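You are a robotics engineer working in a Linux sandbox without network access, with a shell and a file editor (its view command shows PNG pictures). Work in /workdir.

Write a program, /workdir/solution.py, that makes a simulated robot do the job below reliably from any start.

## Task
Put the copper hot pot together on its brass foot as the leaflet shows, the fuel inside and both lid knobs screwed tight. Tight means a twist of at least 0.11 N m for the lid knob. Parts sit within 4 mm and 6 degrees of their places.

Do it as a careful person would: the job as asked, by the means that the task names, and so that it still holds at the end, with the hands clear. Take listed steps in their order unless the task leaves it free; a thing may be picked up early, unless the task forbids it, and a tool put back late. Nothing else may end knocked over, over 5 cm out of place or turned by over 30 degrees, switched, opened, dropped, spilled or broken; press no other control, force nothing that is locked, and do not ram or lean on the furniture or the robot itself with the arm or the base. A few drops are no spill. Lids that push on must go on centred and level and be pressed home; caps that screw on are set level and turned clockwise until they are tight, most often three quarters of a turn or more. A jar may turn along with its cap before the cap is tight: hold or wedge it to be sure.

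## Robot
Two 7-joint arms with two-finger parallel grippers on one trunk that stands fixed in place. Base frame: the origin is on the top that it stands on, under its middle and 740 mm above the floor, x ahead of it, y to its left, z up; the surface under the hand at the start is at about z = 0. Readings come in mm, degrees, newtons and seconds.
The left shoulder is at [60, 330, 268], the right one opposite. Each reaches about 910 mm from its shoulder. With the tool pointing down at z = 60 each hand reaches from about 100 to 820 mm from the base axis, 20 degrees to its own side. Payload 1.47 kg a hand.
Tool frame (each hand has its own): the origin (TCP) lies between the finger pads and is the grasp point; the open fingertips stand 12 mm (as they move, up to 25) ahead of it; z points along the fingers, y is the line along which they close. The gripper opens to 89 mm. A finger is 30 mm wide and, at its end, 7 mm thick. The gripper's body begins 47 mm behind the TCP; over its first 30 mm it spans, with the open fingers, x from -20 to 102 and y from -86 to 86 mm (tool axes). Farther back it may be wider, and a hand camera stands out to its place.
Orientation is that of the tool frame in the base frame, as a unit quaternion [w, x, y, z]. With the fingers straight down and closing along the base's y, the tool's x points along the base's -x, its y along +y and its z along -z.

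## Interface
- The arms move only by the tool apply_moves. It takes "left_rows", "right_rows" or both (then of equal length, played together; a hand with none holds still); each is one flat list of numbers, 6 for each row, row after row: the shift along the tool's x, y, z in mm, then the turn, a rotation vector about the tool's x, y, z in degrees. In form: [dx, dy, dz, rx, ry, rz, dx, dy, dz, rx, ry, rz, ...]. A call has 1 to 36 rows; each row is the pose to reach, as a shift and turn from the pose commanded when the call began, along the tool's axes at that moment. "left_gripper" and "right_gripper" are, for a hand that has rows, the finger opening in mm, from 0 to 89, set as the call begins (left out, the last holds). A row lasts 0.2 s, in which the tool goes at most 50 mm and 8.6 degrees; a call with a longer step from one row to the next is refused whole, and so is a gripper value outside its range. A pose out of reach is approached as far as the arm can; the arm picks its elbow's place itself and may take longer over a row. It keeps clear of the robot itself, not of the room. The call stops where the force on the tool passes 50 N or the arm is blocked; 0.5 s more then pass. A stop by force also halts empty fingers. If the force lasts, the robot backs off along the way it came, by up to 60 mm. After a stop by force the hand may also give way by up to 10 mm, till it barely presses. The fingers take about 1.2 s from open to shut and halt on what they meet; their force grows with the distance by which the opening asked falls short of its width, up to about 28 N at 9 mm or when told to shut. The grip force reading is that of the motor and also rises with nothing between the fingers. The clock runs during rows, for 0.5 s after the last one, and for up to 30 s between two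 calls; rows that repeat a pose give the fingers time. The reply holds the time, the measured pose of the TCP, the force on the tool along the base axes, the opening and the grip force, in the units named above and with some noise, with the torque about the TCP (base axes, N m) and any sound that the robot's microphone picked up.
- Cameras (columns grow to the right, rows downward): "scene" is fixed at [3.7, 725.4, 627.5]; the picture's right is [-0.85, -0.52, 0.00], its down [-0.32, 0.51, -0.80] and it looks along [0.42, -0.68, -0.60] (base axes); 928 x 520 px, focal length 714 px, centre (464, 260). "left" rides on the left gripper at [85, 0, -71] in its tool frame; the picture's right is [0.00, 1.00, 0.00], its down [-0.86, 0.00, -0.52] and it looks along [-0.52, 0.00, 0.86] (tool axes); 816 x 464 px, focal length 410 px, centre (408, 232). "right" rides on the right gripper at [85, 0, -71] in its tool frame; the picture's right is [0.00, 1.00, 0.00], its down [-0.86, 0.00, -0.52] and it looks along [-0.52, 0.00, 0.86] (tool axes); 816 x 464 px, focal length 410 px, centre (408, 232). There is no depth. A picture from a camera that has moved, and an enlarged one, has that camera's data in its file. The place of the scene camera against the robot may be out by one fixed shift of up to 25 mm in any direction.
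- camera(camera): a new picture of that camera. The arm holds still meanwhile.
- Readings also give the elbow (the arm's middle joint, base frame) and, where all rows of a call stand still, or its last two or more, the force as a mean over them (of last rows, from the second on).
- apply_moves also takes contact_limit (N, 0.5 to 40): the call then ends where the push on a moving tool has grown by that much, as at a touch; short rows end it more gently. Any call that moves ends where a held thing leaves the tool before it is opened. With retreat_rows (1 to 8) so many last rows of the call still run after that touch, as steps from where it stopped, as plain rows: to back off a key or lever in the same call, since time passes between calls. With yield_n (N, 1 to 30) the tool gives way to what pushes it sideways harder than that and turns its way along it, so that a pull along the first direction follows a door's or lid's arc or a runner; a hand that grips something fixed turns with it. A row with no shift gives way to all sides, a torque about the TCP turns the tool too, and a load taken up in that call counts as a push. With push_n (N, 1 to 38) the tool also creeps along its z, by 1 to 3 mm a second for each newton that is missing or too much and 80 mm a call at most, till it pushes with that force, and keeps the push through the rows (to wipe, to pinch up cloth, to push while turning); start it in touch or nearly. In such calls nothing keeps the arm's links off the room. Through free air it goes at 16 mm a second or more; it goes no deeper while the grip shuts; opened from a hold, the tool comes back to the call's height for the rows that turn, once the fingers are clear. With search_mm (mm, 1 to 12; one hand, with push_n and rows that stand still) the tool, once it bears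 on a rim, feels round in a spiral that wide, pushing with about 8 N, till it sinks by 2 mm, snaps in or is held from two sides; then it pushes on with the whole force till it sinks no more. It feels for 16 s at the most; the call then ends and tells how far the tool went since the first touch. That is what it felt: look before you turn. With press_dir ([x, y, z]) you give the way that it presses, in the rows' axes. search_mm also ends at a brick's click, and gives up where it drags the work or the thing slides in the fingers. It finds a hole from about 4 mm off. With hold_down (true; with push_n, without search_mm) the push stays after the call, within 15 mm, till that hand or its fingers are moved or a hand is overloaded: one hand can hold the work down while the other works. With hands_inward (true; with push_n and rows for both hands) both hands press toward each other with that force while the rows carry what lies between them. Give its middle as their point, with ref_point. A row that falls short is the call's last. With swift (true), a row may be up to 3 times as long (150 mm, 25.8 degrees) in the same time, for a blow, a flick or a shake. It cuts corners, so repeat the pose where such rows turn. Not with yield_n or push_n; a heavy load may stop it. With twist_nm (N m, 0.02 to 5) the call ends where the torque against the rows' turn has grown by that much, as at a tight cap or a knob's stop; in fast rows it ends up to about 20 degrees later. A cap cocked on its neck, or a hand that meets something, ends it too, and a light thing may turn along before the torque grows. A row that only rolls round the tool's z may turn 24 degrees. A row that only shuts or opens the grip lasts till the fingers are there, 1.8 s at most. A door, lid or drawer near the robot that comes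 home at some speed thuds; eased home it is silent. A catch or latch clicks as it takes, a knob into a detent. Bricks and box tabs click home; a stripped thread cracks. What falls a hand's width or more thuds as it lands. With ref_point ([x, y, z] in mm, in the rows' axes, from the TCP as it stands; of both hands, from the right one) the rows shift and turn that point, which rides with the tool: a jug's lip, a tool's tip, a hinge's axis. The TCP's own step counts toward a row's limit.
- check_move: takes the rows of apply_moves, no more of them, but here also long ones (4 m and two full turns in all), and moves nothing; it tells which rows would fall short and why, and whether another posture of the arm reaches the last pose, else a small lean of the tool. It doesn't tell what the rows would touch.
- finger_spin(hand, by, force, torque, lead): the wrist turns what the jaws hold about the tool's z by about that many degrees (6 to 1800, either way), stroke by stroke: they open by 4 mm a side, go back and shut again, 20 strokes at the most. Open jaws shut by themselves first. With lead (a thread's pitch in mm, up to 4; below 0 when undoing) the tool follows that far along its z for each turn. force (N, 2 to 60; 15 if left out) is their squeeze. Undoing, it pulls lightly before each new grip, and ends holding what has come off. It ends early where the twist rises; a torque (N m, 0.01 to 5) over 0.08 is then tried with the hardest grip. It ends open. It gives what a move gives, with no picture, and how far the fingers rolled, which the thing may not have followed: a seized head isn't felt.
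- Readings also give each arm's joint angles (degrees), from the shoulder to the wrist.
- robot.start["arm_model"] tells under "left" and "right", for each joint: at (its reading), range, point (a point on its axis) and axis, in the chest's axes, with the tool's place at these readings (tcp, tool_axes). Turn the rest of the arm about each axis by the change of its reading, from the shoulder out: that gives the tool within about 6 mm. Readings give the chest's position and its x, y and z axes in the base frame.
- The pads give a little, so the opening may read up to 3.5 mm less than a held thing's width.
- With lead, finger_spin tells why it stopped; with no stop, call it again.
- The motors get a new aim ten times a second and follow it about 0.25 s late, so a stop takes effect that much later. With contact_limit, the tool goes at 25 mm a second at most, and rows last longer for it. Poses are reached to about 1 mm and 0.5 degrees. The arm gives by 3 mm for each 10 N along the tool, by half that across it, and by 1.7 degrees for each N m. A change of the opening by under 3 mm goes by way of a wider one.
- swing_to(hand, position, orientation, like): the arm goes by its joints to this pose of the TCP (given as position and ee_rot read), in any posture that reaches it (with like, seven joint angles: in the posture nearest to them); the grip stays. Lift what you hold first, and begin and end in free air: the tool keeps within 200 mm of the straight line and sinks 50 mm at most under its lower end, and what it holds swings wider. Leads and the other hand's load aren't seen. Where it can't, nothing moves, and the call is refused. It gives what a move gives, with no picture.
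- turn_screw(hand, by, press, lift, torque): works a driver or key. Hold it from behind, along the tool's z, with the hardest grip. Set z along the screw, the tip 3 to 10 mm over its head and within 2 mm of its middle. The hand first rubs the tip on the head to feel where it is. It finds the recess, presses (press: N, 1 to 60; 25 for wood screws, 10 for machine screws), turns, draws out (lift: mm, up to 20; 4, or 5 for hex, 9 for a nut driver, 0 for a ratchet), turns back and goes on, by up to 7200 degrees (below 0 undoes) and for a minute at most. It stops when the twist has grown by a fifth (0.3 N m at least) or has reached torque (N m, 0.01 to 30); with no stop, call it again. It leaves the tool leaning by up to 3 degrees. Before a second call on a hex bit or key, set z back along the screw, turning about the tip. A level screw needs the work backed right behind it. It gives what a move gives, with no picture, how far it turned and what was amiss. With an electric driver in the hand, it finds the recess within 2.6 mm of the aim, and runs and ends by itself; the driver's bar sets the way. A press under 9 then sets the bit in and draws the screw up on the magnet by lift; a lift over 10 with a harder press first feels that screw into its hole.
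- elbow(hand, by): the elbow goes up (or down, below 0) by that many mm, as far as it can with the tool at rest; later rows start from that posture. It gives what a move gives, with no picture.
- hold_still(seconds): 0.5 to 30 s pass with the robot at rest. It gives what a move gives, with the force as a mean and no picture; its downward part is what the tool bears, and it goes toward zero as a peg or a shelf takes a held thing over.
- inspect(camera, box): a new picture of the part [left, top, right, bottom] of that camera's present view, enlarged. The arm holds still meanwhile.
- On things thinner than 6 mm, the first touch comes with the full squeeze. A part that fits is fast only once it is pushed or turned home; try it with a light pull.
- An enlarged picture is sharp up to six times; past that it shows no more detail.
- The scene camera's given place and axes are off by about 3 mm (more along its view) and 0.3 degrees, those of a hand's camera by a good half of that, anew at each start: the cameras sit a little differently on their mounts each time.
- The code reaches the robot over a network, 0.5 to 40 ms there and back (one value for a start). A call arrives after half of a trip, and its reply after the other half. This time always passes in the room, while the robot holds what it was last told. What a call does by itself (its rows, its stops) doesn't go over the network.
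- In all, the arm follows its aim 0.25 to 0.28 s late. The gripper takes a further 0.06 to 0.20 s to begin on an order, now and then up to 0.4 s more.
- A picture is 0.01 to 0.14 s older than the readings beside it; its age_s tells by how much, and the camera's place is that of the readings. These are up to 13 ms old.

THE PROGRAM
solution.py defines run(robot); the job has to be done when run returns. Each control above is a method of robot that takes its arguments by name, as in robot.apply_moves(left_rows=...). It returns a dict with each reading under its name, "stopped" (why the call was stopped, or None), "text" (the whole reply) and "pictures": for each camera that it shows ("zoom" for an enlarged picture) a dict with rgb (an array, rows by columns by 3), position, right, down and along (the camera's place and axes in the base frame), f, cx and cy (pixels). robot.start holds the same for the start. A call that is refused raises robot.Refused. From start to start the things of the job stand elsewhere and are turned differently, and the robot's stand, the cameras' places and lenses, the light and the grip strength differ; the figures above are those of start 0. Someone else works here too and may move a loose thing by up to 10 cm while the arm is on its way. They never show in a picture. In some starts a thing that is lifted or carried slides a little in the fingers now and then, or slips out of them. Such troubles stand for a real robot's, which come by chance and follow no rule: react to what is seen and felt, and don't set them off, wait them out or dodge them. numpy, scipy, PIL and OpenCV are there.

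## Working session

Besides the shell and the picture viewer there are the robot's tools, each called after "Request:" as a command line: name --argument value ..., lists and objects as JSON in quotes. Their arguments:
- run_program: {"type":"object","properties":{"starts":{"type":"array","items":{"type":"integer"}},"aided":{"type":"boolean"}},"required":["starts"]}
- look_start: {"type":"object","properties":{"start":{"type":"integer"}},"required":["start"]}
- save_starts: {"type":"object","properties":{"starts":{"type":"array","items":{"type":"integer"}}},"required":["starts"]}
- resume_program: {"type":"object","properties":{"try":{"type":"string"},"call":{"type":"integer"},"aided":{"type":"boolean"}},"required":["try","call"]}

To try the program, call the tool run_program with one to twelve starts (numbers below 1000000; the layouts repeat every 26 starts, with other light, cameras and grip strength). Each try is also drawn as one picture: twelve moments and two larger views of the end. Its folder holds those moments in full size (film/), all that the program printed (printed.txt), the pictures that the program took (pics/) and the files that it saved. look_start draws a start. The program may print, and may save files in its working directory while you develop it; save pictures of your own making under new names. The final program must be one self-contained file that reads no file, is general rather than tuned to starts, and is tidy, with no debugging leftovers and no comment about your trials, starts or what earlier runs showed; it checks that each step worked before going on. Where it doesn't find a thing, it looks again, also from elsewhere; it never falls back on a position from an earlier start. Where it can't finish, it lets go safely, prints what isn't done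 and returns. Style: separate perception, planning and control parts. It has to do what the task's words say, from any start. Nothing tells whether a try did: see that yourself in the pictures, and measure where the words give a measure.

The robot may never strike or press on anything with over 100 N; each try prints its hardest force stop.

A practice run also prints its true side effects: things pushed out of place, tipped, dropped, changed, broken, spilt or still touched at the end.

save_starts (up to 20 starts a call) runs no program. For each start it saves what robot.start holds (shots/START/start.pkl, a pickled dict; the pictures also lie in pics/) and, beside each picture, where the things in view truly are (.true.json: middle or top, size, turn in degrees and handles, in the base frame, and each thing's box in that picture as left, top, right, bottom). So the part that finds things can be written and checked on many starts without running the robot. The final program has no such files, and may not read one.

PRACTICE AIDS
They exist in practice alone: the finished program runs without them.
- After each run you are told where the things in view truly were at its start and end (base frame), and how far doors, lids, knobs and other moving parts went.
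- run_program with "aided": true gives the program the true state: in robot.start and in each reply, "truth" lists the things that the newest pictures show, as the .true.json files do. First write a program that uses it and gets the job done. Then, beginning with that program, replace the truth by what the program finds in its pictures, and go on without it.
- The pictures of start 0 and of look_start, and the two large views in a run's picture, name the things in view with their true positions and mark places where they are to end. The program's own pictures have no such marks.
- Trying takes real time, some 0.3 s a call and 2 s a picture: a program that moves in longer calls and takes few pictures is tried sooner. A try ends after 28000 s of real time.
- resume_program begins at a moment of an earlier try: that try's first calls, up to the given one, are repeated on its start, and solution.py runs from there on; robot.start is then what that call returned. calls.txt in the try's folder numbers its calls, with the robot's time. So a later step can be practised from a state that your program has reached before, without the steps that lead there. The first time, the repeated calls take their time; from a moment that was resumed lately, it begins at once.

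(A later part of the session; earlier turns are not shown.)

```bash
cd /workdir && cat src/40_plan.py src/45_choose.py
```

```text
# ======================================================================================
# Planning: the steps, the free room, grasps and paths
# ======================================================================================

@dataclass(frozen=True)
class Step:
    shape: Shape
    base: Shape             # the part that carries it
    seat: float             # height of its underside over that part's


KNOB_STEP = Step(KNOB, LID, 9.5)
STEPS = (
    Step(CUP, FOOT, 6), Step(TABLET, CUP, 3), Step(STAND, FOOT, 6), Step(BOWL, STAND, 50),
    Step(CHIMNEY, BOWL, 62.3), Step(LID, BOWL, 50.2), KNOB_STEP, KNOB_STEP, Step(DAMPER, CHIMNEY, 62))


@dataclass(frozen=True)
class Grip:
    """How an upright part is taken to the pot."""
    width: float            # of the part where the fingers close on it
    tips: float             # height of the fingertips on the part
    floor: float = 2.0      # the lowest that the corner of a leaning finger may go
    lean: float = 20.0      # the most that the hand may lean
    offset: float = 0.0     # of the hand from the part's axis, along the closing line

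    @property
    def open(self):
        return self.width + 16


GRIPS = {
    CUP: Grip(52, 12, floor=10.5), TABLET: Grip(39, 10.5), STAND: Grip(5, 42, offset=43),
    BOWL: Grip(41, 63.5, floor=63, lean=10), CHIMNEY: Grip(42.5, 52), LID: Grip(59, 20, floor=19.5, lean=10),
    KNOB: Grip(25, 10, lean=0), DAMPER: Grip(16, 17, floor=14.5)}


@dataclass(frozen=True)
class Hold:
    """How a part in any pose can be taken: the fingers close on this point of its section."""
    width: float
    radius: float
    height: float
    endwise: bool = False   # they close along its axis, not across it


HOLDS = {
    CUP: (Hold(52, 0, 14), Hold(7.3, 22.4, 16), Hold(22, 20, 11, endwise=True)),
    TABLET: (Hold(39, 0, 9), Hold(17.4, 10, 8.7, endwise=True)),
    STAND: (Hold(5, 43, 48), Hold(5, 43, 10), Hold(58, 42, 29, endwise=True)),
    BOWL: (Hold(41, 0, 69), Hold(4, 78, 50)),
    CHIMNEY: (Hold(44.4, 0, 35), Hold(42, 0, 58), Hold(47.5, 0, 12), Hold(70, 19, 35, endwise=True)),
    LID: (Hold(59, 0, 27), Hold(9, 72, 5.5, endwise=True)),
    KNOB: (Hold(25, 0, 15), Hold(25, 3, 12.5, endwise=True)),
    DAMPER: (Hold(16, 0, 25), Hold(46, 0, 9.5))}

YAWS = np.arange(-180.0, 180.0, 15.0)
CLEARANCE = 16.0                            # of the hand and its load over what they pass
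APPROACH = 90.0                             # the last, straight part of the way to a fallen part
WRIST_BACK, WRIST_INWARD = 247.0, 76.0      # from the TCP to the wrist's middle
LEANS = grid(np.arange(-50, 40, 5), (0, -35, 35))       # leans and rolls that the hand can take at the table


def tool_yaw(pose):
    return azimuth(pose.R[:, 1]) + 90


@lru_cache
def hand_points(opening, dense=False):
    """Points on the fingers, the palm, the camera and the wrist, in the tool frame."""
    tip, inner = fingertip_reach(opening), opening / 2
    backs = (0, 5, 10, 15, 22, 30, 38, tip + 47) if dense else (0, 15, 38, tip + 47)
    outside = [(inner + np.interp(back, (0, 15, 38, tip + 47), (8, 15, 30, 42)), tip - back) for back in backs]
    inside = [(inner, tip - back) for back in (backs if dense else (0,))]
    fingers = [(x, side * y, z) for x in span(15.5, 7.75 if dense else 15.5) for side in (1, -1) for y, z in inside + outside]
    return np.concatenate([fingers, grid((-38, 0, 38), (-50, -17, 17, 50), [-77]), grid((55, 80, 106), (-20, 20), [-55]),
                           circle(50, -150, 8), circle(60, 40 - WRIST_BACK, 8)])


def envelope(shape):
    """Points under a part and round its top."""
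    levels = ((0.3, 0), (0.7, 0), (1.05, 0), (1.05, shape.height))
    return np.concatenate([circle(share * shape.radius, height, 12) for share, height in levels])


class Room:
    """How high things may stand at each place: unknown ones as high as no picture saw past them."""
    CELL, CEILING, MARGIN = 8.0, 280.0, 8.0

    def __init__(self):
        axes = [np.arange(low, high, self.CELL) for low, high in zip(TABLE_LOW, TABLE_HIGH)]
        self.cells = grid(*axes, [0]).reshape(len(axes[0]), len(axes[1]), 3)
        self.unseen = np.full(self.cells.shape[:2], self.CEILING)
        self.heights = self.unseen
        self.far_edge = TABLE_HIGH[0]       # of the mat; a wall may stand behind it

    def carve(self, view, bodies):
        """A sight line that ends on the mat or on a known body has run through free air."""
        clear = cv2.medianBlur(view.mat, 5)
        for body in bodies:
            outline = body.pose(np.concatenate([circle(body.shape.radius + 12, z, 16) for z in (0, body.shape.height)]))
            if ((outline - view.camera.p) @ view.camera.axis > 20).all():
                cv2.fillConvexPoly(clear, cv2.convexHull(view.project(outline).astype(np.int32)), 1.0)
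        for height in np.arange(0, self.CEILING, 20):
            free = sample(clear, view.project(self.cells + height * UP)) > 0.99
            self.unseen[free] = np.minimum(self.unseen[free], height)
        self.heights = cv2.dilate(self.unseen, np.ones((3, 3)))
        self.far_edge = self.cells[self.heights == 0][:, 0].max(initial=560)

    def depths(self, points, bodies):
        """How far each point lies under the top of what stands at its place."""
        index = np.round((points[:, :2] - TABLE_LOW) / self.CELL).astype(int)
        tops = self.heights[tuple(np.clip(index, 0, np.array(self.heights.shape) - 1).T)]
        for body in bodies:
            over = np.linalg.norm((points - body.middle)[:, :2], axis=1) < body.half_width + self.MARGIN
            if over.any():
                tops = np.maximum(tops, over * body.top)
        return tops - points[:, 2]

    def risk(self, points, bodies):
        """0 for points in free air, about 1 where several of them would hit something."""
        beyond = points[:, 0].max() - self.far_edge
        return float(np.clip(self.depths(points, bodies), 0, 15).sum()) / 60 + ramp(beyond, -50, -25)

    def free_places(self, shape, bodies):
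        """Places on the mat that can take the part, and the room that is left round it at each."""
        free = np.array([self.depths(self.cells.reshape(-1, 3), bodies) <= 0], np.uint8).reshape(self.heights.shape)
        room = cv2.distanceTransform(np.pad(free, 1), cv2.DIST_L2, 5)[1:-1, 1:-1] * self.CELL - shape.size
        fits = room > min(25, room.max() - 8)
        return self.cells[fits], room[fits]


class Scene:
    """What stands where."""

    def __init__(self):
        self.room = Room()
        self.loose = []         # parts that are still to be fitted, where they were last seen
        self.built = []         # the pot so far, from the foot up

    def part(self, shape):
        return next(body for body in self.built if body.shape is shape)

    def others(self, body=None):
        return [other for other in self.loose + self.built if other is not body]

    def around(self, place, body=None):
        return [other for other in self.others(body) if level_distance(other.middle, place) < 150 + other.shape.size]

    def near(self, body):
        return self.around(body.middle, body)

    def knobs(self):
        return [body for body in self.built if body.shape is KNOB]

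    def seats(self, step):
        """Where the step's part may go; the yaw of a knob's seat points away from the chimney."""
        base = self.part(step.base).pose
        if step.shape is KNOB:
            return [upright(base(STUD_CIRCLE * heading(side)) + step.seat * UP, base.yaw + side) for side in (0, 180)]
        return [upright(base.p + step.seat * UP, base.yaw)]

    def seat(self, step, place):
        return min(self.seats(step), key=lambda seat: level_distance(seat.p, place))

    def is_seated(self, step, body):
        """Whether the part is on its seat; the tablet need only be in its cup, a knob over its stud."""
        seat = self.seat(step, body.pose.p).p
        play, height = (6 if step.shape is TABLET else 3.3), (5 if step.shape is KNOB else 2.5)
        return level_distance(body.pose.p, seat) < play and -2.8 < body.pose.p[2] - seat[2] < height and body.pose.tilt < 4.5


def ramp(value, easy, limit):
    return max(0.0, (value - easy) / (limit - easy)) ** 2


def strain(shoulder, pose):
    """0 for a pose that the arm takes with ease, 1 about at its limits."""
    wrist = pose(-WRIST_BACK * UP)
    stretch = np.hypot(level_distance(wrist, shoulder) - WRIST_INWARD, wrist[2] - shoulder[2])
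    twist = abs(wrap(tool_yaw(pose) - azimuth(wrist - shoulder)))
    gap = np.linalg.norm((pose(hand_points(40)) - shoulder)[:, :2], axis=1).min()
    return ramp(stretch, 560, 650) + ramp(stretch, 165, 134) + ramp(twist, 120, 172) + ramp(gap, 120, 70)


def grasp_pose(shape, pose, yaw, lean=0.0):
    """The tool's pose round an upright part."""
    grip, axes = GRIPS[shape], tool_down(yaw, lean)
    tips = max(grip.tips, grip.floor + 15 * abs(np.sin(np.radians(lean))))
    return Pose(pose.p + tips * UP + grip.offset * axes[:, 1] - fingertip_reach(grip.width) * axes[:, 2], axes)


def hold_poses(body, hold):
    """Places and axes of the tool, from about above, that close on a part in any pose, and how
    far off the middle of the pads each has it."""
    around, swing, side = grid(YAWS + azimuth(body.pose.R[2]), np.radians(YAWS), (1, -1)).T
    outward, along = (heading(around + by) @ body.pose.R.T for by in (0, 90))
    axis = np.broadcast_to(body.pose.axis, outward.shape)
    closing, third = (axis, outward) if hold.endwise else (outward, axis)
    closing, approach = side[:, None] * closing, np.cos(swing)[:, None] * third + np.sin(swing)[:, None] * along
    usable = (approach[:, 2] < -0.6) & (abs(closing[:, 2]) < 0.65) & ((side > 0) | (hold.radius > 0))
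    axes = np.stack([np.cross(closing, approach), closing, approach], -1)[usable]
    contacts = body.pose(hold.height * UP) + hold.radius * outward[usable]
    pads = grid((0, -8, 8), [0], (-11, -5))
    places = contacts - np.einsum("nij,pj->pni", axes, pads + fingertip_reach(hold.width) * UP)
    return places.reshape(-1, 3), np.tile(axes, (len(pads), 1, 1)), np.linalg.norm(pads - pads[0], axis=1).repeat(len(axes))


def righting(axes_in_hand):
    """The hand's axes that stand a part most nearly upright, and a cost for the tilt that is left."""
    options = np.array([tool_down(0, lean) @ turn([roll, 0, 0]) for lean, roll in LEANS])
    tilts = np.degrees(np.arccos(np.clip(axes_in_hand @ options[:, 2].T, -1, 1)))
    costs = 0.002 * tilts + 0.025 * np.maximum(tilts - 10, 0) + abs(LEANS) @ (0.001, 0.012)
    return options[costs.argmin(-1)], costs.min(-1)


def scraping(points, bodies):
    """0 for points clear of the bodies and the table, growing as more of them touch."""
    return 0.25 * np.clip(1.5 - clearance(points, bodies), 0, 3).sum(-1)


def viewpoint(point, distance, yaw):
    """The tool pose that has the point in the middle of the picture at that distance."""
    axes = tool_down(yaw)
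    return Pose(point - axes @ CAMERA_MOUNT(distance * UP), axes)


def close_view(body, yaw):
    """A tool pose that shows the whole part, and the near side of a wide one."""
    point = np.array([*body.middle[:2], body.top]) + max(body.shape.radius - 45, 0) * heading(yaw)
    return viewpoint(point, max(190, 3 * body.shape.radius), yaw)


def line_path(start, goal, step=45.0, turn_step=8.0):
    rotation = rotation_vector(goal.R @ start.R.T)
    count = int(max(1, np.ceil(np.linalg.norm(goal.p - start.p) / step), np.ceil(np.linalg.norm(rotation) / turn_step)))
    return [Pose(start.p + share * (goal.p - start.p), turn(share * rotation) @ start.R)
            for share in np.arange(1, count + 1) / count]


def even_path(poses, step, turn_step=8.0):
    """The way through these poses, in even steps."""
    fine = [pose for a, b in zip(poses, poses[1:]) for pose in line_path(a, b, step / 8, turn_step / 8)]
    path, last = [], poses[0]
    for pose, following in zip(fine, fine[1:]):
        ahead = last.inverse() @ following
        if np.linalg.norm(ahead.p) > step or np.linalg.norm(rotation_vector(ahead.R)) > turn_step:
            path.append(pose)
            last = pose
    return path + fine[-1:]


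def arc_path(shoulder, start, goal, wrist, step=45.0, turn_step=7.5):
    """Poses that go round the arm's base, turning the wrist the way that stays in its range.

    wrist is about how far the hand is turned, at the start, from pointing its camera outward.
    """
    ends = []
    for pose, near in ((start, wrist), (goal, 0.0)):
        bearing = azimuth(pose.p - shoulder)
        yaw = bearing + near + wrap(tool_yaw(pose) - bearing - near)
        lean = rotation_vector(tool_down(yaw).T @ pose.R)
        ends.append([level_distance(pose.p, shoulder), bearing, pose.p[2], yaw, *lean])
    first, last = np.array(ends)
    change = abs(last - first)
    length = np.linalg.norm([change[0], max(first[0], last[0]) * np.radians(change[1]), change[2]])
    count = int(max(1, np.ceil(length / step), np.ceil((change[3] + np.linalg.norm(change[4:])) / turn_step)))
    bounds = (max(start.p[0], goal.p[0], shoulder[0] + 390), np.inf)
    return [Pose([*np.minimum((shoulder + radius * heading(bearing))[:2], bounds), z], tool_down(yaw) @ turn(lean))
            for radius, bearing, z, yaw, *lean in np.linspace(first, last, count + 1)[1:]]


def route(shoulder, start, goal, wrist, room, points, bodies):
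    """An arc to the goal, raised so that these points of the tool frame pass over everything."""
    arc = [start, *arc_path(shoulder, start, goal, wrist)]
    height = CLEARANCE + max(pose.p[2] + room.depths(pose(points), bodies).max() for pose in arc)
    raised = [pose.shifted(max(height - pose.p[2], 0) * UP) for pose in arc]
    return line_path(start, raised[0]) + raised[1:] + line_path(raised[-1], goal)


def low_route(shoulder, start, goal, wrist, room, points, bodies):
    """A way for a load that goes round things rather than over them, so that it has not far to fall."""
    arc = [start, *arc_path(shoulder, start, goal, wrist, 12.0, 4.0)]
    places, axes = np.array([pose.p for pose in arc]), np.array([pose.R for pose in arc])
    offsets = np.einsum("tij,pj->tpi", axes, points)
    sideways = unit(np.cross(UP, goal.p - start.p))
    phase = np.linspace(0, np.pi, len(arc))[:, None]
    options = []
    for bow, wave in product(span(160, 32), span(50, 25)):
        way = places + (bow * np.sin(phase) + wave * np.sin(2 * phase)) * sideways
        swept = way[:, None] + offsets
        needed = way[:, 2] + room.depths(swept.reshape(-1, 3), bodies).reshape(len(arc), -1).max(1) + CLEARANCE
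        steps = np.linalg.norm(np.diff(way[:, :2], axis=0, prepend=way[:1, :2]), axis=1)
        apart = abs(np.subtract.outer(steps.cumsum(), steps.cumsum()))
        way[:, 2] = (needed - 4 * np.maximum(apart - 12, 0)).max(1)
        effort = max(strain(shoulder, Pose(place, R)) for place, R in zip(way[::4], axes[::4]))
        effort += ramp(swept[..., 0].max() - room.far_edge, -50, -25)
        options.append((steps @ (way[:, 2] + offsets[..., 2].min(1)) + 4000 * effort + abs(bow) + abs(wave), way))
    way = min(options, key=lambda option: option[0])[1]
    return even_path([start, *map(Pose, way, axes), goal], 30.0)


# ======================================================================================
# Planning: choosing the arm, the view and the grasp
# ======================================================================================

@dataclass
class Transfer:
    """One way to take an upright part from the table to its seat."""
    cost: float
    arm: "Arm"
    yaw: float
    lean: float
    final_yaw: float
    target: np.ndarray
    stroke: float = 0.0     # how far the hand can turn clockwise there


@dataclass
class Rescue:
    """One way to take a part that has fallen, or stands where it cannot be taken as usual."""
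    cost: float
    arm: "Arm"
    width: float
    grasp: Pose

    @property
    def hover(self):
        return self.grasp.shifted(-APPROACH * self.grasp.axis)


@dataclass
class Load:
    """A part in a hand; held is its pose in the tool frame."""
    arm: "Arm"
    shape: Shape
    held: Pose
    width: float

    @property
    def body(self):
        return Body(self.shape, self.arm.tool @ self.held)

    @property
    def points(self):
        return np.concatenate([hand_points(round(self.width)), self.held(envelope(self.shape))])

    @property
    def is_held(self):
        return abs(self.arm.opening - self.width) < min(4, 0.6 * self.width)

    def tool_for(self, pose):
        return pose @ self.held.inverse()


def cheapest_first(options):
    return sorted(options, key=lambda option: option.cost)


class Planner:
    """Ranks ways to do a thing. A cost is 0 for an easy way and about 1 for a doubtful one."""

    def __init__(self, scene, arms):
        self.scene, self.arms = scene, arms
        self.unrest = 0.0       # a random share in every cost, so that a way that failed is not repeated
        self.random = np.random.default_rng(0)

    def cost(self, arm, pose, opening, bodies):
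        risk = self.scene.room.risk(pose(hand_points(opening)), bodies)
        return strain(arm.shoulder, pose) + risk + self.unrest * self.random.random()

    def view_cost(self, arm, pose, point=None):
        wrist = wrap(tool_yaw(pose) - azimuth(pose.p - arm.shoulder))
        cost = self.cost(arm, pose, MAX_OPENING, self.scene.others()) + 0.002 * abs(wrist - arm.wrist)
        if point is not None:
            cost += any(hidden_by_body(point[None], pose(CAMERA_MOUNT.p), body)[0] for body in self.scene.around(point))
        return cost

    def best_arm(self, *places):
        """The arm that reaches all of these places with most ease."""
        def effort(arm):
            reaches = [level_distance(place, arm.shoulder) for place in places]
            return sum(ramp(reach, 480, 680) + ramp(reach, 230, 110) for reach in reaches) + 0.2 * arm.parked
        return min(self.arms, key=effort)

    def calibration(self, arm):
        """A wide part in full sight, and three poses round it."""
        def views_of(body, yaw):
            point = body.pose(body.shape.height * UP)
            return [viewpoint(point, distance, yaw + turn_by) for turn_by, distance in ((-90, 225), (0, 300), (90, 225))]

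        def cost(option):
            return sum(self.view_cost(arm, pose) for pose in views_of(*option)) + 0.5 * (option[0].shape is not FOOT)

        wide = (FOOT, BOWL, LID)
        bodies = [body for body in self.scene.loose if body.shape in wide and body.on_its_feet]
        bodies += [body for body in self.scene.built if body.shape in wide][-1:]
        body, yaw = min(product(bodies, YAWS[::2]), key=cost)
        return body, views_of(body, yaw)[::-1 if arm.wrist > 0 else 1]

    def picks(self, arm, body, lean):
        """(yaw, cost) of the grasps round an upright part that have room."""
        opening, others = GRIPS[body.shape].open, self.scene.others(body)
        for yaw in YAWS:
            grasp = grasp_pose(body.shape, body.pose, yaw, lean)
            if self.scene.room.risk(grasp(hand_points(opening)), others) < 0.6:
                looking = self.view_cost(arm, close_view(body, yaw))
                yield yaw, self.cost(arm, grasp, opening, others) + 0.5 * looking + 0.03 * abs(lean) + 0.3 * arm.parked

    def transfers(self, step, body, wanted_yaw=None):
        grip, seat = GRIPS[body.shape], self.scene.seats(step)[0]
        others = [other for other in self.scene.loose if other is not body]

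        @lru_cache(None)
        def place_cost(arm, yaw, lean):
            return self.cost(arm, grasp_pose(body.shape, seat, yaw, lean), grip.open, others)

        options = []
        for arm, lean in product(self.arms, span(grip.lean, 10.0)):
            for yaw, cost in self.picks(arm, body, lean):
                for final in YAWS if wanted_yaw is None else yaw + wanted_yaw - body.pose.yaw + np.array([0, 180]):
                    twists = [wrap(a - azimuth(p - arm.shoulder)) for a, p in ((yaw, body.pose.p), (final, seat.p))]
                    total = cost + place_cost(arm, final, lean) + 0.002 * abs(twists[0] - twists[1])
                    options.append(Transfer(total, arm, yaw, lean, final, seat.p))
        return cheapest_first(options)

    def strokes(self, arm, seat):
        """The turns of a knob on this seat that keep the fingers clear of the chimney."""
        options = []
        for first, sweep in ((40, 80), (40, 50), (10, 50), (40, 25), (-15, 25)):
            ends = [grasp_pose(KNOB, seat, seat.yaw + first - by) for by in (0, sweep)]
            twists = [wrap(tool_yaw(pose) - azimuth(pose.p - arm.shoulder)) for pose in ends]
            if twists[0] > twists[1]:
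                others = [body for body in self.scene.loose if level_distance(body.pose.p, seat.p) > 10]
                cost = sum(self.cost(arm, pose, GRIPS[KNOB].open, others) for pose in ends) + 0.03 * (80 - sweep)
                options.append(Transfer(cost, arm, seat.yaw + first, 0.0, seat.yaw + first, seat.p, sweep))
        return cheapest_first(options)

    def knob_transfers(self, step, body):
        seats = [seat for seat in self.scene.seats(step)
                 if all(level_distance(seat.p, knob.pose.p) > 30 for knob in self.scene.knobs())]
        options = []
        for arm in self.arms:
            strokes = [stroke for seat in seats for stroke in self.strokes(arm, seat)]
            options += [replace(stroke, cost=stroke.cost + cost, yaw=yaw)
                        for yaw, cost in self.picks(arm, body, 0.0) for stroke in strokes]
        return cheapest_first(options)

    def lid_grips(self):
        """Grasps of the seated lid's collar between its knobs."""
        lid, opening = self.scene.part(LID), GRIPS[LID].open
        yaws = lid.pose.yaw + np.add.outer((0, 180), (0, -20, 20)).ravel()
        return cheapest_first(
            Transfer(self.cost(arm, grasp_pose(LID, lid.pose, yaw), opening, self.scene.loose) + 0.3 * arm.parked
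                     + 0.01 * abs(wrap(yaw - lid.pose.yaw, 180)), arm, yaw, 0.0, yaw, lid.pose.p)
            for arm, yaw in product(self.arms, yaws))

    def best_stud_line(self):
        """The direction for the handles and studs that suits the arms that will screw the knobs on."""
        middle = self.scene.part(FOOT).pose.p + 115 * UP
        knobs = [body.pose.p for body in self.scene.loose if body.shape is KNOB]
        arms = [self.best_arm(middle, *knobs[index:index + 1]) for index in (0, 1)]

        def cost(yaw):
            seats = [upright(middle + STUD_CIRCLE * heading(side), side) for side in (yaw, yaw + 180)]
            return sum(min((stroke.cost for stroke in self.strokes(arm, seat)), default=9) for arm, seat in zip(arms, seats))
        return min(YAWS, key=cost)

    def rescues(self, body):
        """Grasps of a part in any pose that fit in beside it and let the hand right it."""
        bodies, options = [body, *self.scene.near(body)], []
        for rank, hold in enumerate(HOLDS[body.shape]):
            places, axes, off_centre = hold_poses(body, hold)
            points = hand_points(min(hold.width + 12, MAX_OPENING), dense=True)
            costs = 0.15 * rank + 0.03 * off_centre + 0.5 * (1 + axes[:, 2, 2]) + righting(body.pose.axis @ axes)[1]
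            for back in (0, 12, 28, 50, APPROACH):
                hopeful = costs < 8
                swept = places[hopeful, None] + (points - back * UP) @ axes[hopeful].transpose(0, 2, 1)
                costs[hopeful] += scraping(swept, bodies)
            for index, arm in product(np.argsort(costs)[:150], self.arms):
                option = Rescue(costs[index] + 0.3 * arm.parked, arm, hold.width, Pose(places[index], axes[index]))
                option.cost += self.cost(arm, option.grasp, round(hold.width + 12), ())
                option.cost += 0.5 * self.cost(arm, option.hover, MAX_OPENING, self.scene.others(body))
                options.append(option)
        return [option for option in cheapest_first(options) if option.cost < 8]

    def way_out(self, load):
        """The shift, straight up or back along the fingers, that frees a rescued part."""
        tool, bodies = load.arm.tool, self.scene.near(load.body)
        skin = np.concatenate([load.body.pose(load.shape.skin), tool(hand_points(round(load.width)))])
        way = min((UP, -tool.axis), key=lambda way: scraping(skin + np.arange(8, 100, 8)[:, None, None] * way, bodies).sum())
        lengths = np.arange(CLEARANCE, 200, 8)
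        return way * next((length for length in lengths
                           if self.scene.room.depths(tool(load.points) + length * way, bodies).max() < 0), APPROACH)

    def put_downs(self, load):
        """Tool poses that stand the load, as upright as may be, on a free place from where it can go to the pot."""
        places, room = self.scene.room.free_places(load.shape, self.scene.others())
        costs = 0.001 * np.linalg.norm((places - load.body.middle)[:, :2], axis=1) + 0.01 * np.maximum(75 - room, 0)
        for arm in (load.arm, self.best_arm(self.scene.part(FOOT).pose.p)):
            costs += 0.005 * np.maximum(abs(np.linalg.norm((places - arm.shoulder)[:, :2], axis=1) - 390) - 130, 0)
        axes, options = righting(load.held.axis)[0], []
        for _ in range(6):
            index = costs.argmin()
            for yaw in YAWS:
                tool = Pose([0, 0, 0], turn(UP * yaw) @ axes)
                body = Body(load.shape, tool @ load.held)
                lowest = min(body.bottom, tool(hand_points(round(load.width)))[:, 2].min())
                tool = tool.shifted(places[index] - [*body.middle[:2], lowest])
                options.append((costs[index] + self.view_cost(load.arm, tool.shifted(2 * UP)), tool))
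            costs[np.linalg.norm(places - places[index], axis=1) < 40] += 10
        return [tool for _, tool in sorted(options, key=lambda option: option[0])]
```

```bash
cd /workdir && cat src/50_arm.py src/60_task.py
```

```text
# ======================================================================================
# Control: one arm
# ======================================================================================

class Setback(Exception):
    """Something did not work out, and can be tried again."""


class Arm:
    """Moves are rows from the commanded pose, so the arm keeps track of that as its aim."""

    def __init__(self, robot, name, readings):
        self.robot, self.name, self.readings = robot, name, readings
        model = robot.start["arm_model"][name]
        self.shoulder = np.add(model["point"][1], readings["chest position"])
        self.side = float(np.sign(self.shoulder[1]))
        self.wrist_sense = -np.sign(np.dot(model["axis"][-1], model["tool_axes"][2]))
        self.lens = robot.start["pictures"][name]
        self.mount = CAMERA_MOUNT
        self.calibrated = self.at_rest = False
        self.parked = True
        self.aim = self.tool
        self.passed = self.aim.p        # the middle of the last move

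    def call(self, control, **arguments):
        try:
            reply = getattr(self.robot, control)(**arguments)
        except self.robot.Refused as refusal:
            raise Setback(f"{control} was refused: {refusal}")
        self.readings.update(reply)
        return reply

    def reading(self, key):
        return self.readings[f"{self.name}_{key}"]

    @property
    def tool(self):
        w, x, y, z = self.reading("ee_rot")
        return Pose(self.reading("position"), Rotation.from_quat([x, y, z, w]).as_matrix())

    @property
    def opening(self):
        return float(self.reading("grip_width"))

    @property
    def wrist(self):
        return self.wrist_sense * self.reading("joint angles")[-1]

    def rows(self, poses):
        """Shifts and turns from the aim; the turns count on past half a turn."""
        to_aim, rows, last = self.aim.inverse(), [], np.zeros(3)
        for step in (to_aim @ pose for pose in poses):
            short = rotation_vector(step.R)
            last = min(short, short - 360 * unit(short), key=lambda vector: np.linalg.norm(vector - last))
            rows += [round(float(value), 4) for value in (*step.p, *last)]
        return {f"{self.name}_rows": rows}

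    def can_reach(self, poses):
        """Whether the arm can go round to the first pose and on through the others."""
        path = arc_path(self.shoulder, self.aim, poses[0], self.wrist, 150, 40) + list(poses[1:])
        return "fall short" not in self.call("check_move", **self.rows(path))["text"]

    def follow(self, poses, opening=None, **options):
        """Play the poses, one a row; returns why the arm stopped early, or None."""
        if opening is not None:
            options[f"{self.name}_gripper"] = float(np.clip(opening, 0, MAX_OPENING))
        self.parked = self.at_rest = False
        for first in range(0, len(poses), 36):
            rows, start = poses[first:first + 36], self.aim.p
            reply = self.call("apply_moves", **self.rows(rows), **options)
            stopped = reply["stopped"] and reply["stopped"].split(";")[0]
            self.passed = (start + self.tool.p) / 2
            moved, self.aim = rows[-1] is not self.aim, rows[-1]
            if "push_n" in options:
                self.aim = self.aim.shifted(self.aim.axis * ((self.tool.p - self.aim.p) @ self.aim.axis))
            miss = self.aim.inverse() @ self.tool
            if not stopped and (np.linalg.norm(miss.p) > 10 or np.linalg.norm(rotation_vector(miss.R)) > 6):
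                stopped = "the arm fell short"
            if stopped:
                self.aim = self.tool
                return stopped
            if moved:
                self.aim = self.aim @ Pose(0.3 * miss.p, turn(0.3 * rotation_vector(miss.R)))
        return None

    def move(self, poses, opening=None, **options):
        stopped = self.follow(poses, opening, **options)
        if stopped:
            raise Setback(stopped)

    def line(self, goal, step=25.0, **options):
        self.move(line_path(self.aim, goal, step), **options)

    def rise(self, height, **options):
        self.line(self.aim.shifted(height * UP), **options)

    def lower(self, goal, gentle=15.0):
        """Go down to the goal, slowly at the end; returns why it stopped, as at a touch."""
        slow = goal.shifted(np.clip(self.aim.p[2] - goal.p[2], 0, gentle) * UP)
        return self.follow(line_path(self.aim, slow, 5.0, 2.0) + line_path(slow, goal, 2.0), contact_limit=4)

    def set_fingers(self, opening):
        self.follow([self.aim], opening)

    def rest(self):
        if not self.at_rest:
            self.follow([self.aim])
            self.at_rest = True

    def settle(self, goal, point, tolerance):
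        """Each move lands a little differently: repeat it till a point of the tool frame is on target."""
        for _ in range(8):
            self.line(goal)
            self.rest()
            if level_distance(self.tool(point), goal(point)) < tolerance:
                break

    def twist(self):
        """The mean torque against a clockwise turn."""
        torques = []
        for _ in range(4):
            self.follow([self.aim])
            torques.append(self.reading("wrist_torque")[2])
        return float(np.mean(torques))

    def look(self, point=None, radius=None):
        """A picture of the hand's camera, enlarged round the point if one is given."""
        self.rest()
        if point is None:
            picture = self.call("camera", camera=self.name)["pictures"][self.name]
        else:
            size = np.array(self.lens["rgb"].shape[1::-1])
            *offset, depth = (self.tool @ self.mount).inverse()(point)
            half = size * np.clip(self.lens["f"] * radius / depth / size[1], 1 / 12, 1 / 2)
            middle = np.clip((self.lens["cx"], self.lens["cy"]) + self.lens["f"] * np.array(offset) / depth, half, size - half)
            box = [int(round(v)) for v in (*(middle - half), *(middle + half))]
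            picture = self.call("inspect", camera=self.name, box=box)["pictures"]["zoom"]
        return View(picture, self.mount, self.tool, self.opening)

    def look_at(self, body, margin=12.0):
        return self.look(body.middle, np.hypot(body.shape.radius, 0.3 * body.shape.height) + margin)



# ======================================================================================
# Control: getting about, looking and handling
# ======================================================================================

SEEN = 0.6                  # least support of a fit that is believed
SURE = 0.75                 # least support that rules out a part lying askew


class Unfinished(Exception):
    """The job cannot go on."""


class Worker:
    """Both arms, of which one works while the other is parked."""

    def __init__(self, robot):
        readings = dict(robot.start)
        self.arms = [Arm(robot, name, readings) for name in ("right", "left")]
        self.scene = Scene()
        self.planner = Planner(self.scene, self.arms)
        self.load = None
        self.lost = None        # where the part that is wanted was last seen, if it is missing

    # ---- getting about ---------------------------------------------------------------

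    def use(self, arm):
        for other in self.arms:
            if other is not arm and not other.parked:
                self.park(other)

    def park(self, arm):
        bearing = 60 * arm.side
        wrist = np.clip(arm.wrist, -100, 100)
        self.travel(arm, Pose([*(arm.shoulder + 330 * heading(bearing))[:2], 330], tool_down(bearing + wrist)))
        arm.parked = True

    def travel(self, arm, goal):
        """Go there over everything in the way; an empty hand opens wide."""
        room, bodies = self.scene.room, self.scene.others()
        if self.load and self.load.arm is arm:
            arm.move(low_route(arm.shoulder, arm.aim, goal, arm.wrist, room, self.load.points, bodies))
        else:
            arm.move(route(arm.shoulder, arm.aim, goal, arm.wrist, room, hand_points(MAX_OPENING), bodies), MAX_OPENING)

    def go_to_view(self, arm, poses, point=None, wish=lambda yaw: 0.0):
        """Go to the best of the poses that is in reach; wish is a further cost of a yaw."""
        self.use(arm)
        for pose in sorted(poses, key=lambda pose: self.planner.view_cost(arm, pose, point) + wish(tool_yaw(pose)))[:8]:
            if arm.can_reach([pose]):
                return self.travel(arm, pose)
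        raise Setback("no place to look from is in reach")

    def go_and_see(self, arm, body, yaw=None, period=360):
        """A close view of the body, from the side of yaw if that can be done."""
        point = body.middle + body.shape.size * UP if body.on_its_feet else None
        if yaw is None:
            self.go_to_view(arm, [close_view(body, side) for side in YAWS], point)
        else:
            self.go_to_view(arm, [close_view(body, yaw + by) for by in YAWS], point, lambda side: 0.02 * abs(wrap(side - yaw, period)))
        return arm.look_at(body, 25)

    def views_round(self, arm, point, distance, radius, apart):
        """Ever more views of a place, each from a new side."""
        views = []
        while True:
            def crowding(yaw):
                return sum(ramp(abs(wrap(yaw - tool_yaw(view.tool))), apart, 0.5 * apart) for view in views)
            self.go_to_view(arm, [viewpoint(point, distance, yaw) for yaw in YAWS], point, crowding)
            views.append(arm.look(point, radius))
            yield views

    # ---- finding things --------------------------------------------------------------

    def survey(self, radius=350.0, shift=0.0):
        """Wide pictures of the whole table, taken by each arm as it swings outward."""
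        views = []
        for arm in self.arms:
            self.use(arm)
            for bearing in (np.arange(-30, 100 if arm.side > 0 else 20, 40) + shift) * arm.side:
                place = arm.shoulder + radius * heading(bearing)
                self.travel(arm, Pose([*place[:2], 400], tool_down(bearing + 90 * arm.side)))
                views.append(arm.look())
        return views

    def map_room(self, views):
        bases = [Body(ARM_BASE, upright([*arm.shoulder[:2], 0])) for arm in self.arms]
        for view in views:
            self.scene.room.carve(view, self.scene.others() + bases)

    def take_stock(self):
        """Find all the parts, the surest first so that no place is given to two of them."""
        views, loose = self.survey(), self.scene.loose
        wanted = [FOOT] + [step.shape for step in STEPS]
        found = [(merit, shape, pose) for shape in dict.fromkeys(wanted) for merit, pose in find_candidates(views, shape)]
        for merit, shape, pose in sorted(found, key=lambda entry: -entry[0]):
            body = Body(shape, pose)
            if merit > 0.2 and shape in wanted and not any(body.overlaps(other) for other in loose):
                wanted.remove(shape)
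                loose.append(body)
        self.map_room(views)

    def calibrate(self, arm):
        """Find the camera's true pose on the hand from three views of a wide part."""
        self.use(arm)
        if arm.calibrated:
            return
        body, poses = self.planner.calibration(arm)
        views, fits, near = [], [], self.scene.near(body)
        for pose in poses:
            self.travel(arm, pose)
            views.append(arm.look_at(body, 20))
            fits.append(fit_standing(views[-1], body.shape, body.pose, near, search=20))
            if fits[-1].support < SEEN:
                self.forget(body)
                raise Setback(f"the {body.shape.name} is not where it was")
        mount, place, spread = fit_mount(views, body, [fit.pose for fit in fits], near, arm.mount)
        if spread > 0.3:
            raise Setback("the views for the camera's place do not agree")
        arm.mount, arm.calibrated = mount, True
        body.pose = Pose(place, body.pose.R)

    def forget(self, body):
        if body in self.scene.loose:
            self.scene.loose.remove(body)

    def lose(self, body):
        self.forget(body)
        self.lost = body.middle * (1, 1, not body.on_its_feet)

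    def examine(self, arm, body, yaw=None):
        """Look closely at a part that should stand on the table; True if it does."""
        fit = fit_standing(self.go_and_see(arm, body, yaw), body.shape, body.pose, self.scene.near(body), search=20)
        if fit.support >= SURE:
            body.pose = fit.pose
        return fit.support >= SURE

    def look_closely(self, shape, place, reach):
        """The part, if it stands or lies within reach of the place."""
        arm, others = self.planner.best_arm(place), self.scene.around(place)
        if shape is not FOOT:
            self.calibrate(arm)
        standing = Body(shape, upright([*place[:2], 0]))
        for views in self.views_round(arm, place, 240 + shape.size, reach + shape.size, 70):
            if len(views) == 1 and not any(standing.overlaps(other) for other in others):
                fit = fit_standing(views[0], shape, standing.pose, others, search=reach)
                if fit.support >= SURE:
                    return Body(shape, fit.pose)
            if len(views) == 3:
                fit = fit_fallen(views, shape, place, reach, others)
                body = Body(shape, fit.pose)
                if body.on_its_feet:
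                    body.pose = upright(body.pose.p)
                return body if fit.support >= SEEN else None

    def look_over(self, shape, body):
        """Where the part may have landed on or against the body."""
        arm, others = self.planner.best_arm(body.middle), self.scene.around(body.middle)
        self.calibrate(arm)
        top = max(other.top for other in others if level_distance(other.middle, body.middle) < 30)
        point, reach = np.array([*body.middle[:2], top / 2]), body.shape.radius + shape.size + 15
        for views in self.views_round(arm, point, 330 + top / 2, reach + 20, 90):
            if len(views) == 4:
                fit = fit_fallen(views, shape, point, reach, others)
                return Body(shape, fit.pose).middle if fit.support >= 0.35 else None

    def leads(self, shape, place):
        """Ever more places where a lost part may be: round where it was, on the pot, on the whole table."""
        def on_the_mat(views):
            for merit, pose in find_candidates(views, shape, self.scene.others() + tried)[:2]:
                if merit > 0.1:
                    tried.append(Body(shape, pose))
                    yield tried[-1].middle, views

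        tried = []
        if place is not None:
            if place[2] > 0:
                yield place, []
            for views in self.views_round(self.planner.best_arm(place), np.array([*place[:2], 0]), 420, 400, 90):
                yield from on_the_mat(views)
                if len(views) == 2:
                    break
            wide = [body for body in self.scene.around(place) if body in self.scene.loose and body.shape.radius > 40]
            for body in self.scene.built[:1] + wide:
                lead = self.look_over(shape, body)
                if lead is not None:
                    yield lead, []
        for radius, shift in ((350, 0), (430, 15), (280, -10)):
            yield from on_the_mat(self.survey(radius, shift))

    def search(self, shape):
        for lead, views in self.leads(shape, self.lost):
            body = self.look_closely(shape, lead, 15 + 0.6 * shape.size)
            if body:
                self.scene.loose.append(body)
                self.lost = None
                self.map_room(views)
                return body
        raise Unfinished(f"the {shape.name} is not to be found")

    def measure_yaw(self, arm, body, view=None):
        """Find the lid's studs or the bowl's handles; a handle shows well only from its own side."""
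        rod, near = STUD if body.shape is LID else HANDLE, self.scene.near(body)
        for _ in range(4):
            view = view or arm.look_at(body, 25)
            placed = fit_standing(view, body.shape, body.pose, near, search=3)
            fit = fit_yaw(view, Body(body.shape, placed.pose), rod, near)
            facing = abs(wrap(fit.pose.yaw - tool_yaw(view.tool), 180)) < 35
            if fit.support >= 0.5 and fit.points >= 20 and (facing or rod is STUD):
                body.pose = fit.pose
                return
            yaw = fit.pose.yaw if fit.support >= 0.4 and not facing else tool_yaw(view.tool) + 65
            view = self.go_and_see(arm, body, yaw, 180)
        raise Setback(f"the fittings of the {body.shape.name} cannot be made out")

    # ---- taking and putting ----------------------------------------------------------

    def first_in_reach(self, body, options):
        """The first of the transfers that the arm can truly do, or None."""
        @lru_cache(None)
        def can_pick(arm, yaw, lean):
            grasp = grasp_pose(body.shape, body.pose, yaw, lean)
            return arm.can_reach([grasp.shifted(100 * UP), grasp.shifted(-2 * UP)])

        @lru_cache(None)
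        def can_place(arm, target, yaw, lean, stroke):
            ends = [grasp_pose(body.shape, upright(np.subtract(target, 3 * UP)), yaw - by, lean) for by in (0, stroke)]
            return arm.can_reach([ends[0].shifted(100 * UP), *ends])

        for option in options:
            if option.cost > options[0].cost + 4 or can_pick.cache_info().misses + can_place.cache_info().misses > 30:
                break
            self.use(option.arm)
            if can_pick(option.arm, option.yaw, option.lean) and can_place(
                    option.arm, tuple(option.target), option.final_yaw, option.lean, option.stroke):
                return option
        return None

    def grip(self, body, transfer):
        """Close the fingers on an upright part, after a last look from just above it."""
        arm, shape, grip = transfer.arm, body.shape, GRIPS[body.shape]
        above = (shape.height - grip.tips + 12) * UP
        hover = grasp_pose(shape, body.pose, transfer.yaw, transfer.lean).shifted(above)
        turned = np.linalg.norm(rotation_vector(arm.aim.R.T @ hover.R))
        if turned > 3 or level_distance(arm.aim.p, hover.p) > 90 or not body.on_its_feet:
            self.travel(arm, hover.shifted(50 * UP))
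        arm.line(hover, opening=grip.open)
        fit = fit_standing(arm.look_at(body), shape, body.pose, self.scene.near(body), search=5)
        if fit.support < SEEN:
            raise Setback(f"the {shape.name} is no longer under the hand")
        body.pose = fit.pose
        grasp = grasp_pose(shape, body.pose, transfer.yaw, transfer.lean)
        if level_distance(grasp.p, hover.p) > 2:
            arm.line(grasp.shifted(above))
        if arm.lower(grasp, gentle=0):
            raise Setback(f"the fingers met something on the way to the {shape.name}")
        arm.set_fingers(0)
        if abs(arm.opening - grip.width) > 3.5:
            raise Setback(f"the fingers closed to {arm.opening:.0f} mm on the {shape.name}")
        held = arm.tool.inverse() @ body.pose
        held.p[1] = -grip.offset        # the fingers have centred it
        return Load(arm, shape, held, arm.opening)

    def pick(self, body, transfer):
        self.load = self.grip(body, transfer)
        self.forget(body)
        transfer.arm.rise(CLEARANCE, step=8)

    def measure_load(self, load, view):
        """Find where the part now sits in the fingers."""
        fit = fit_held(view, load.shape, load.body.pose, swing=3)
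        if fit.support < 0.8:
            wide = fit_held(view, load.shape, load.body.pose, search=9, swing=18)
            fit = wide if wide.support > fit.support + 0.05 else fit
        if fit.support < SEEN or not load.is_held:
            raise Setback(f"the {load.shape.name} does not sit right in the fingers")
        if load.shape is LID:
            studs = fit_yaw(view, Body(LID, fit.pose), STUD, search=15)
            fit = studs if studs.support >= 0.5 and studs.points >= 20 else fit
        load.held = view.tool.inverse() @ fit.pose

    def let_go(self, load):
        """Open the fingers and lift them clear."""
        arm, body = load.arm, load.body
        arm.set_fingers(arm.opening + 14)
        arm.rise(body.top - arm.tool(hand_points(round(load.width)))[:, 2].min() + 10, step=12)

    def release(self):
        load, self.load = self.load, None
        body = load.body
        self.scene.loose.append(body)
        self.let_go(load)
        return body

    def put_down(self):
        """Stand the part in the hand on a free place of the mat."""
        arm, goals = self.load.arm, self.planner.put_downs(self.load)
        goal = next((goal for goal in goals[:20] if arm.can_reach([goal.shifted(60 * UP), goal])), goals[0])
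        self.travel(arm, goal.shifted(CLEARANCE * UP))
        arm.lower(goal.shifted(-12 * UP), gentle=28)
        body = self.release()
        if body.pose.tilt < 25:
            body.pose = upright([*body.middle[:2], 0], body.pose.yaw)

    def rescue(self, body):
        """Take a part as it lies and put it down on a better place, more upright."""
        print(f"Moving the {body.shape.name} to a free place; it is tilted by {body.pose.tilt:.0f} degrees.")
        for option in self.planner.rescues(body)[:30]:
            self.use(option.arm)
            if option.arm.can_reach([option.hover, option.grasp]):
                break
        else:
            raise Setback(f"there is no way to take the {body.shape.name}")
        arm = option.arm
        self.travel(arm, option.hover)
        arm.set_fingers(option.width + 12)
        arm.follow(line_path(arm.aim, option.grasp, 5.0), contact_limit=5)
        if np.linalg.norm(arm.tool.p - option.grasp.p) < 5:
            arm.set_fingers(0)
        if abs(arm.opening - option.width) > 5 or arm.opening < 1.5:
            arm.set_fingers(option.width + 12)
            arm.line(option.hover, step=15)
            raise Setback(f"the fingers did not get round the {body.shape.name}")
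        self.load = Load(arm, body.shape, arm.tool.inverse() @ body.pose, arm.opening)
        self.forget(body)
        arm.line(arm.aim.shifted(self.planner.way_out(self.load)), step=10)
        self.put_down()

    def free_hands(self):
        """After a setback: put down what is held, note where a lost part may be, and lift the hands."""
        if self.load and self.load.is_held:
            self.put_down()
        elif self.load:
            self.lost, self.load = self.load.arm.passed * (1, 1, 0), None
        for arm in self.arms:
            if not arm.parked and arm.aim.p[2] < 280:
                if arm.opening < 75 and arm.reading("finger_force") > 5:
                    arm.set_fingers(arm.opening + 14)
                arm.follow(line_path(arm.aim, arm.aim.shifted(60 * UP), 15))
```

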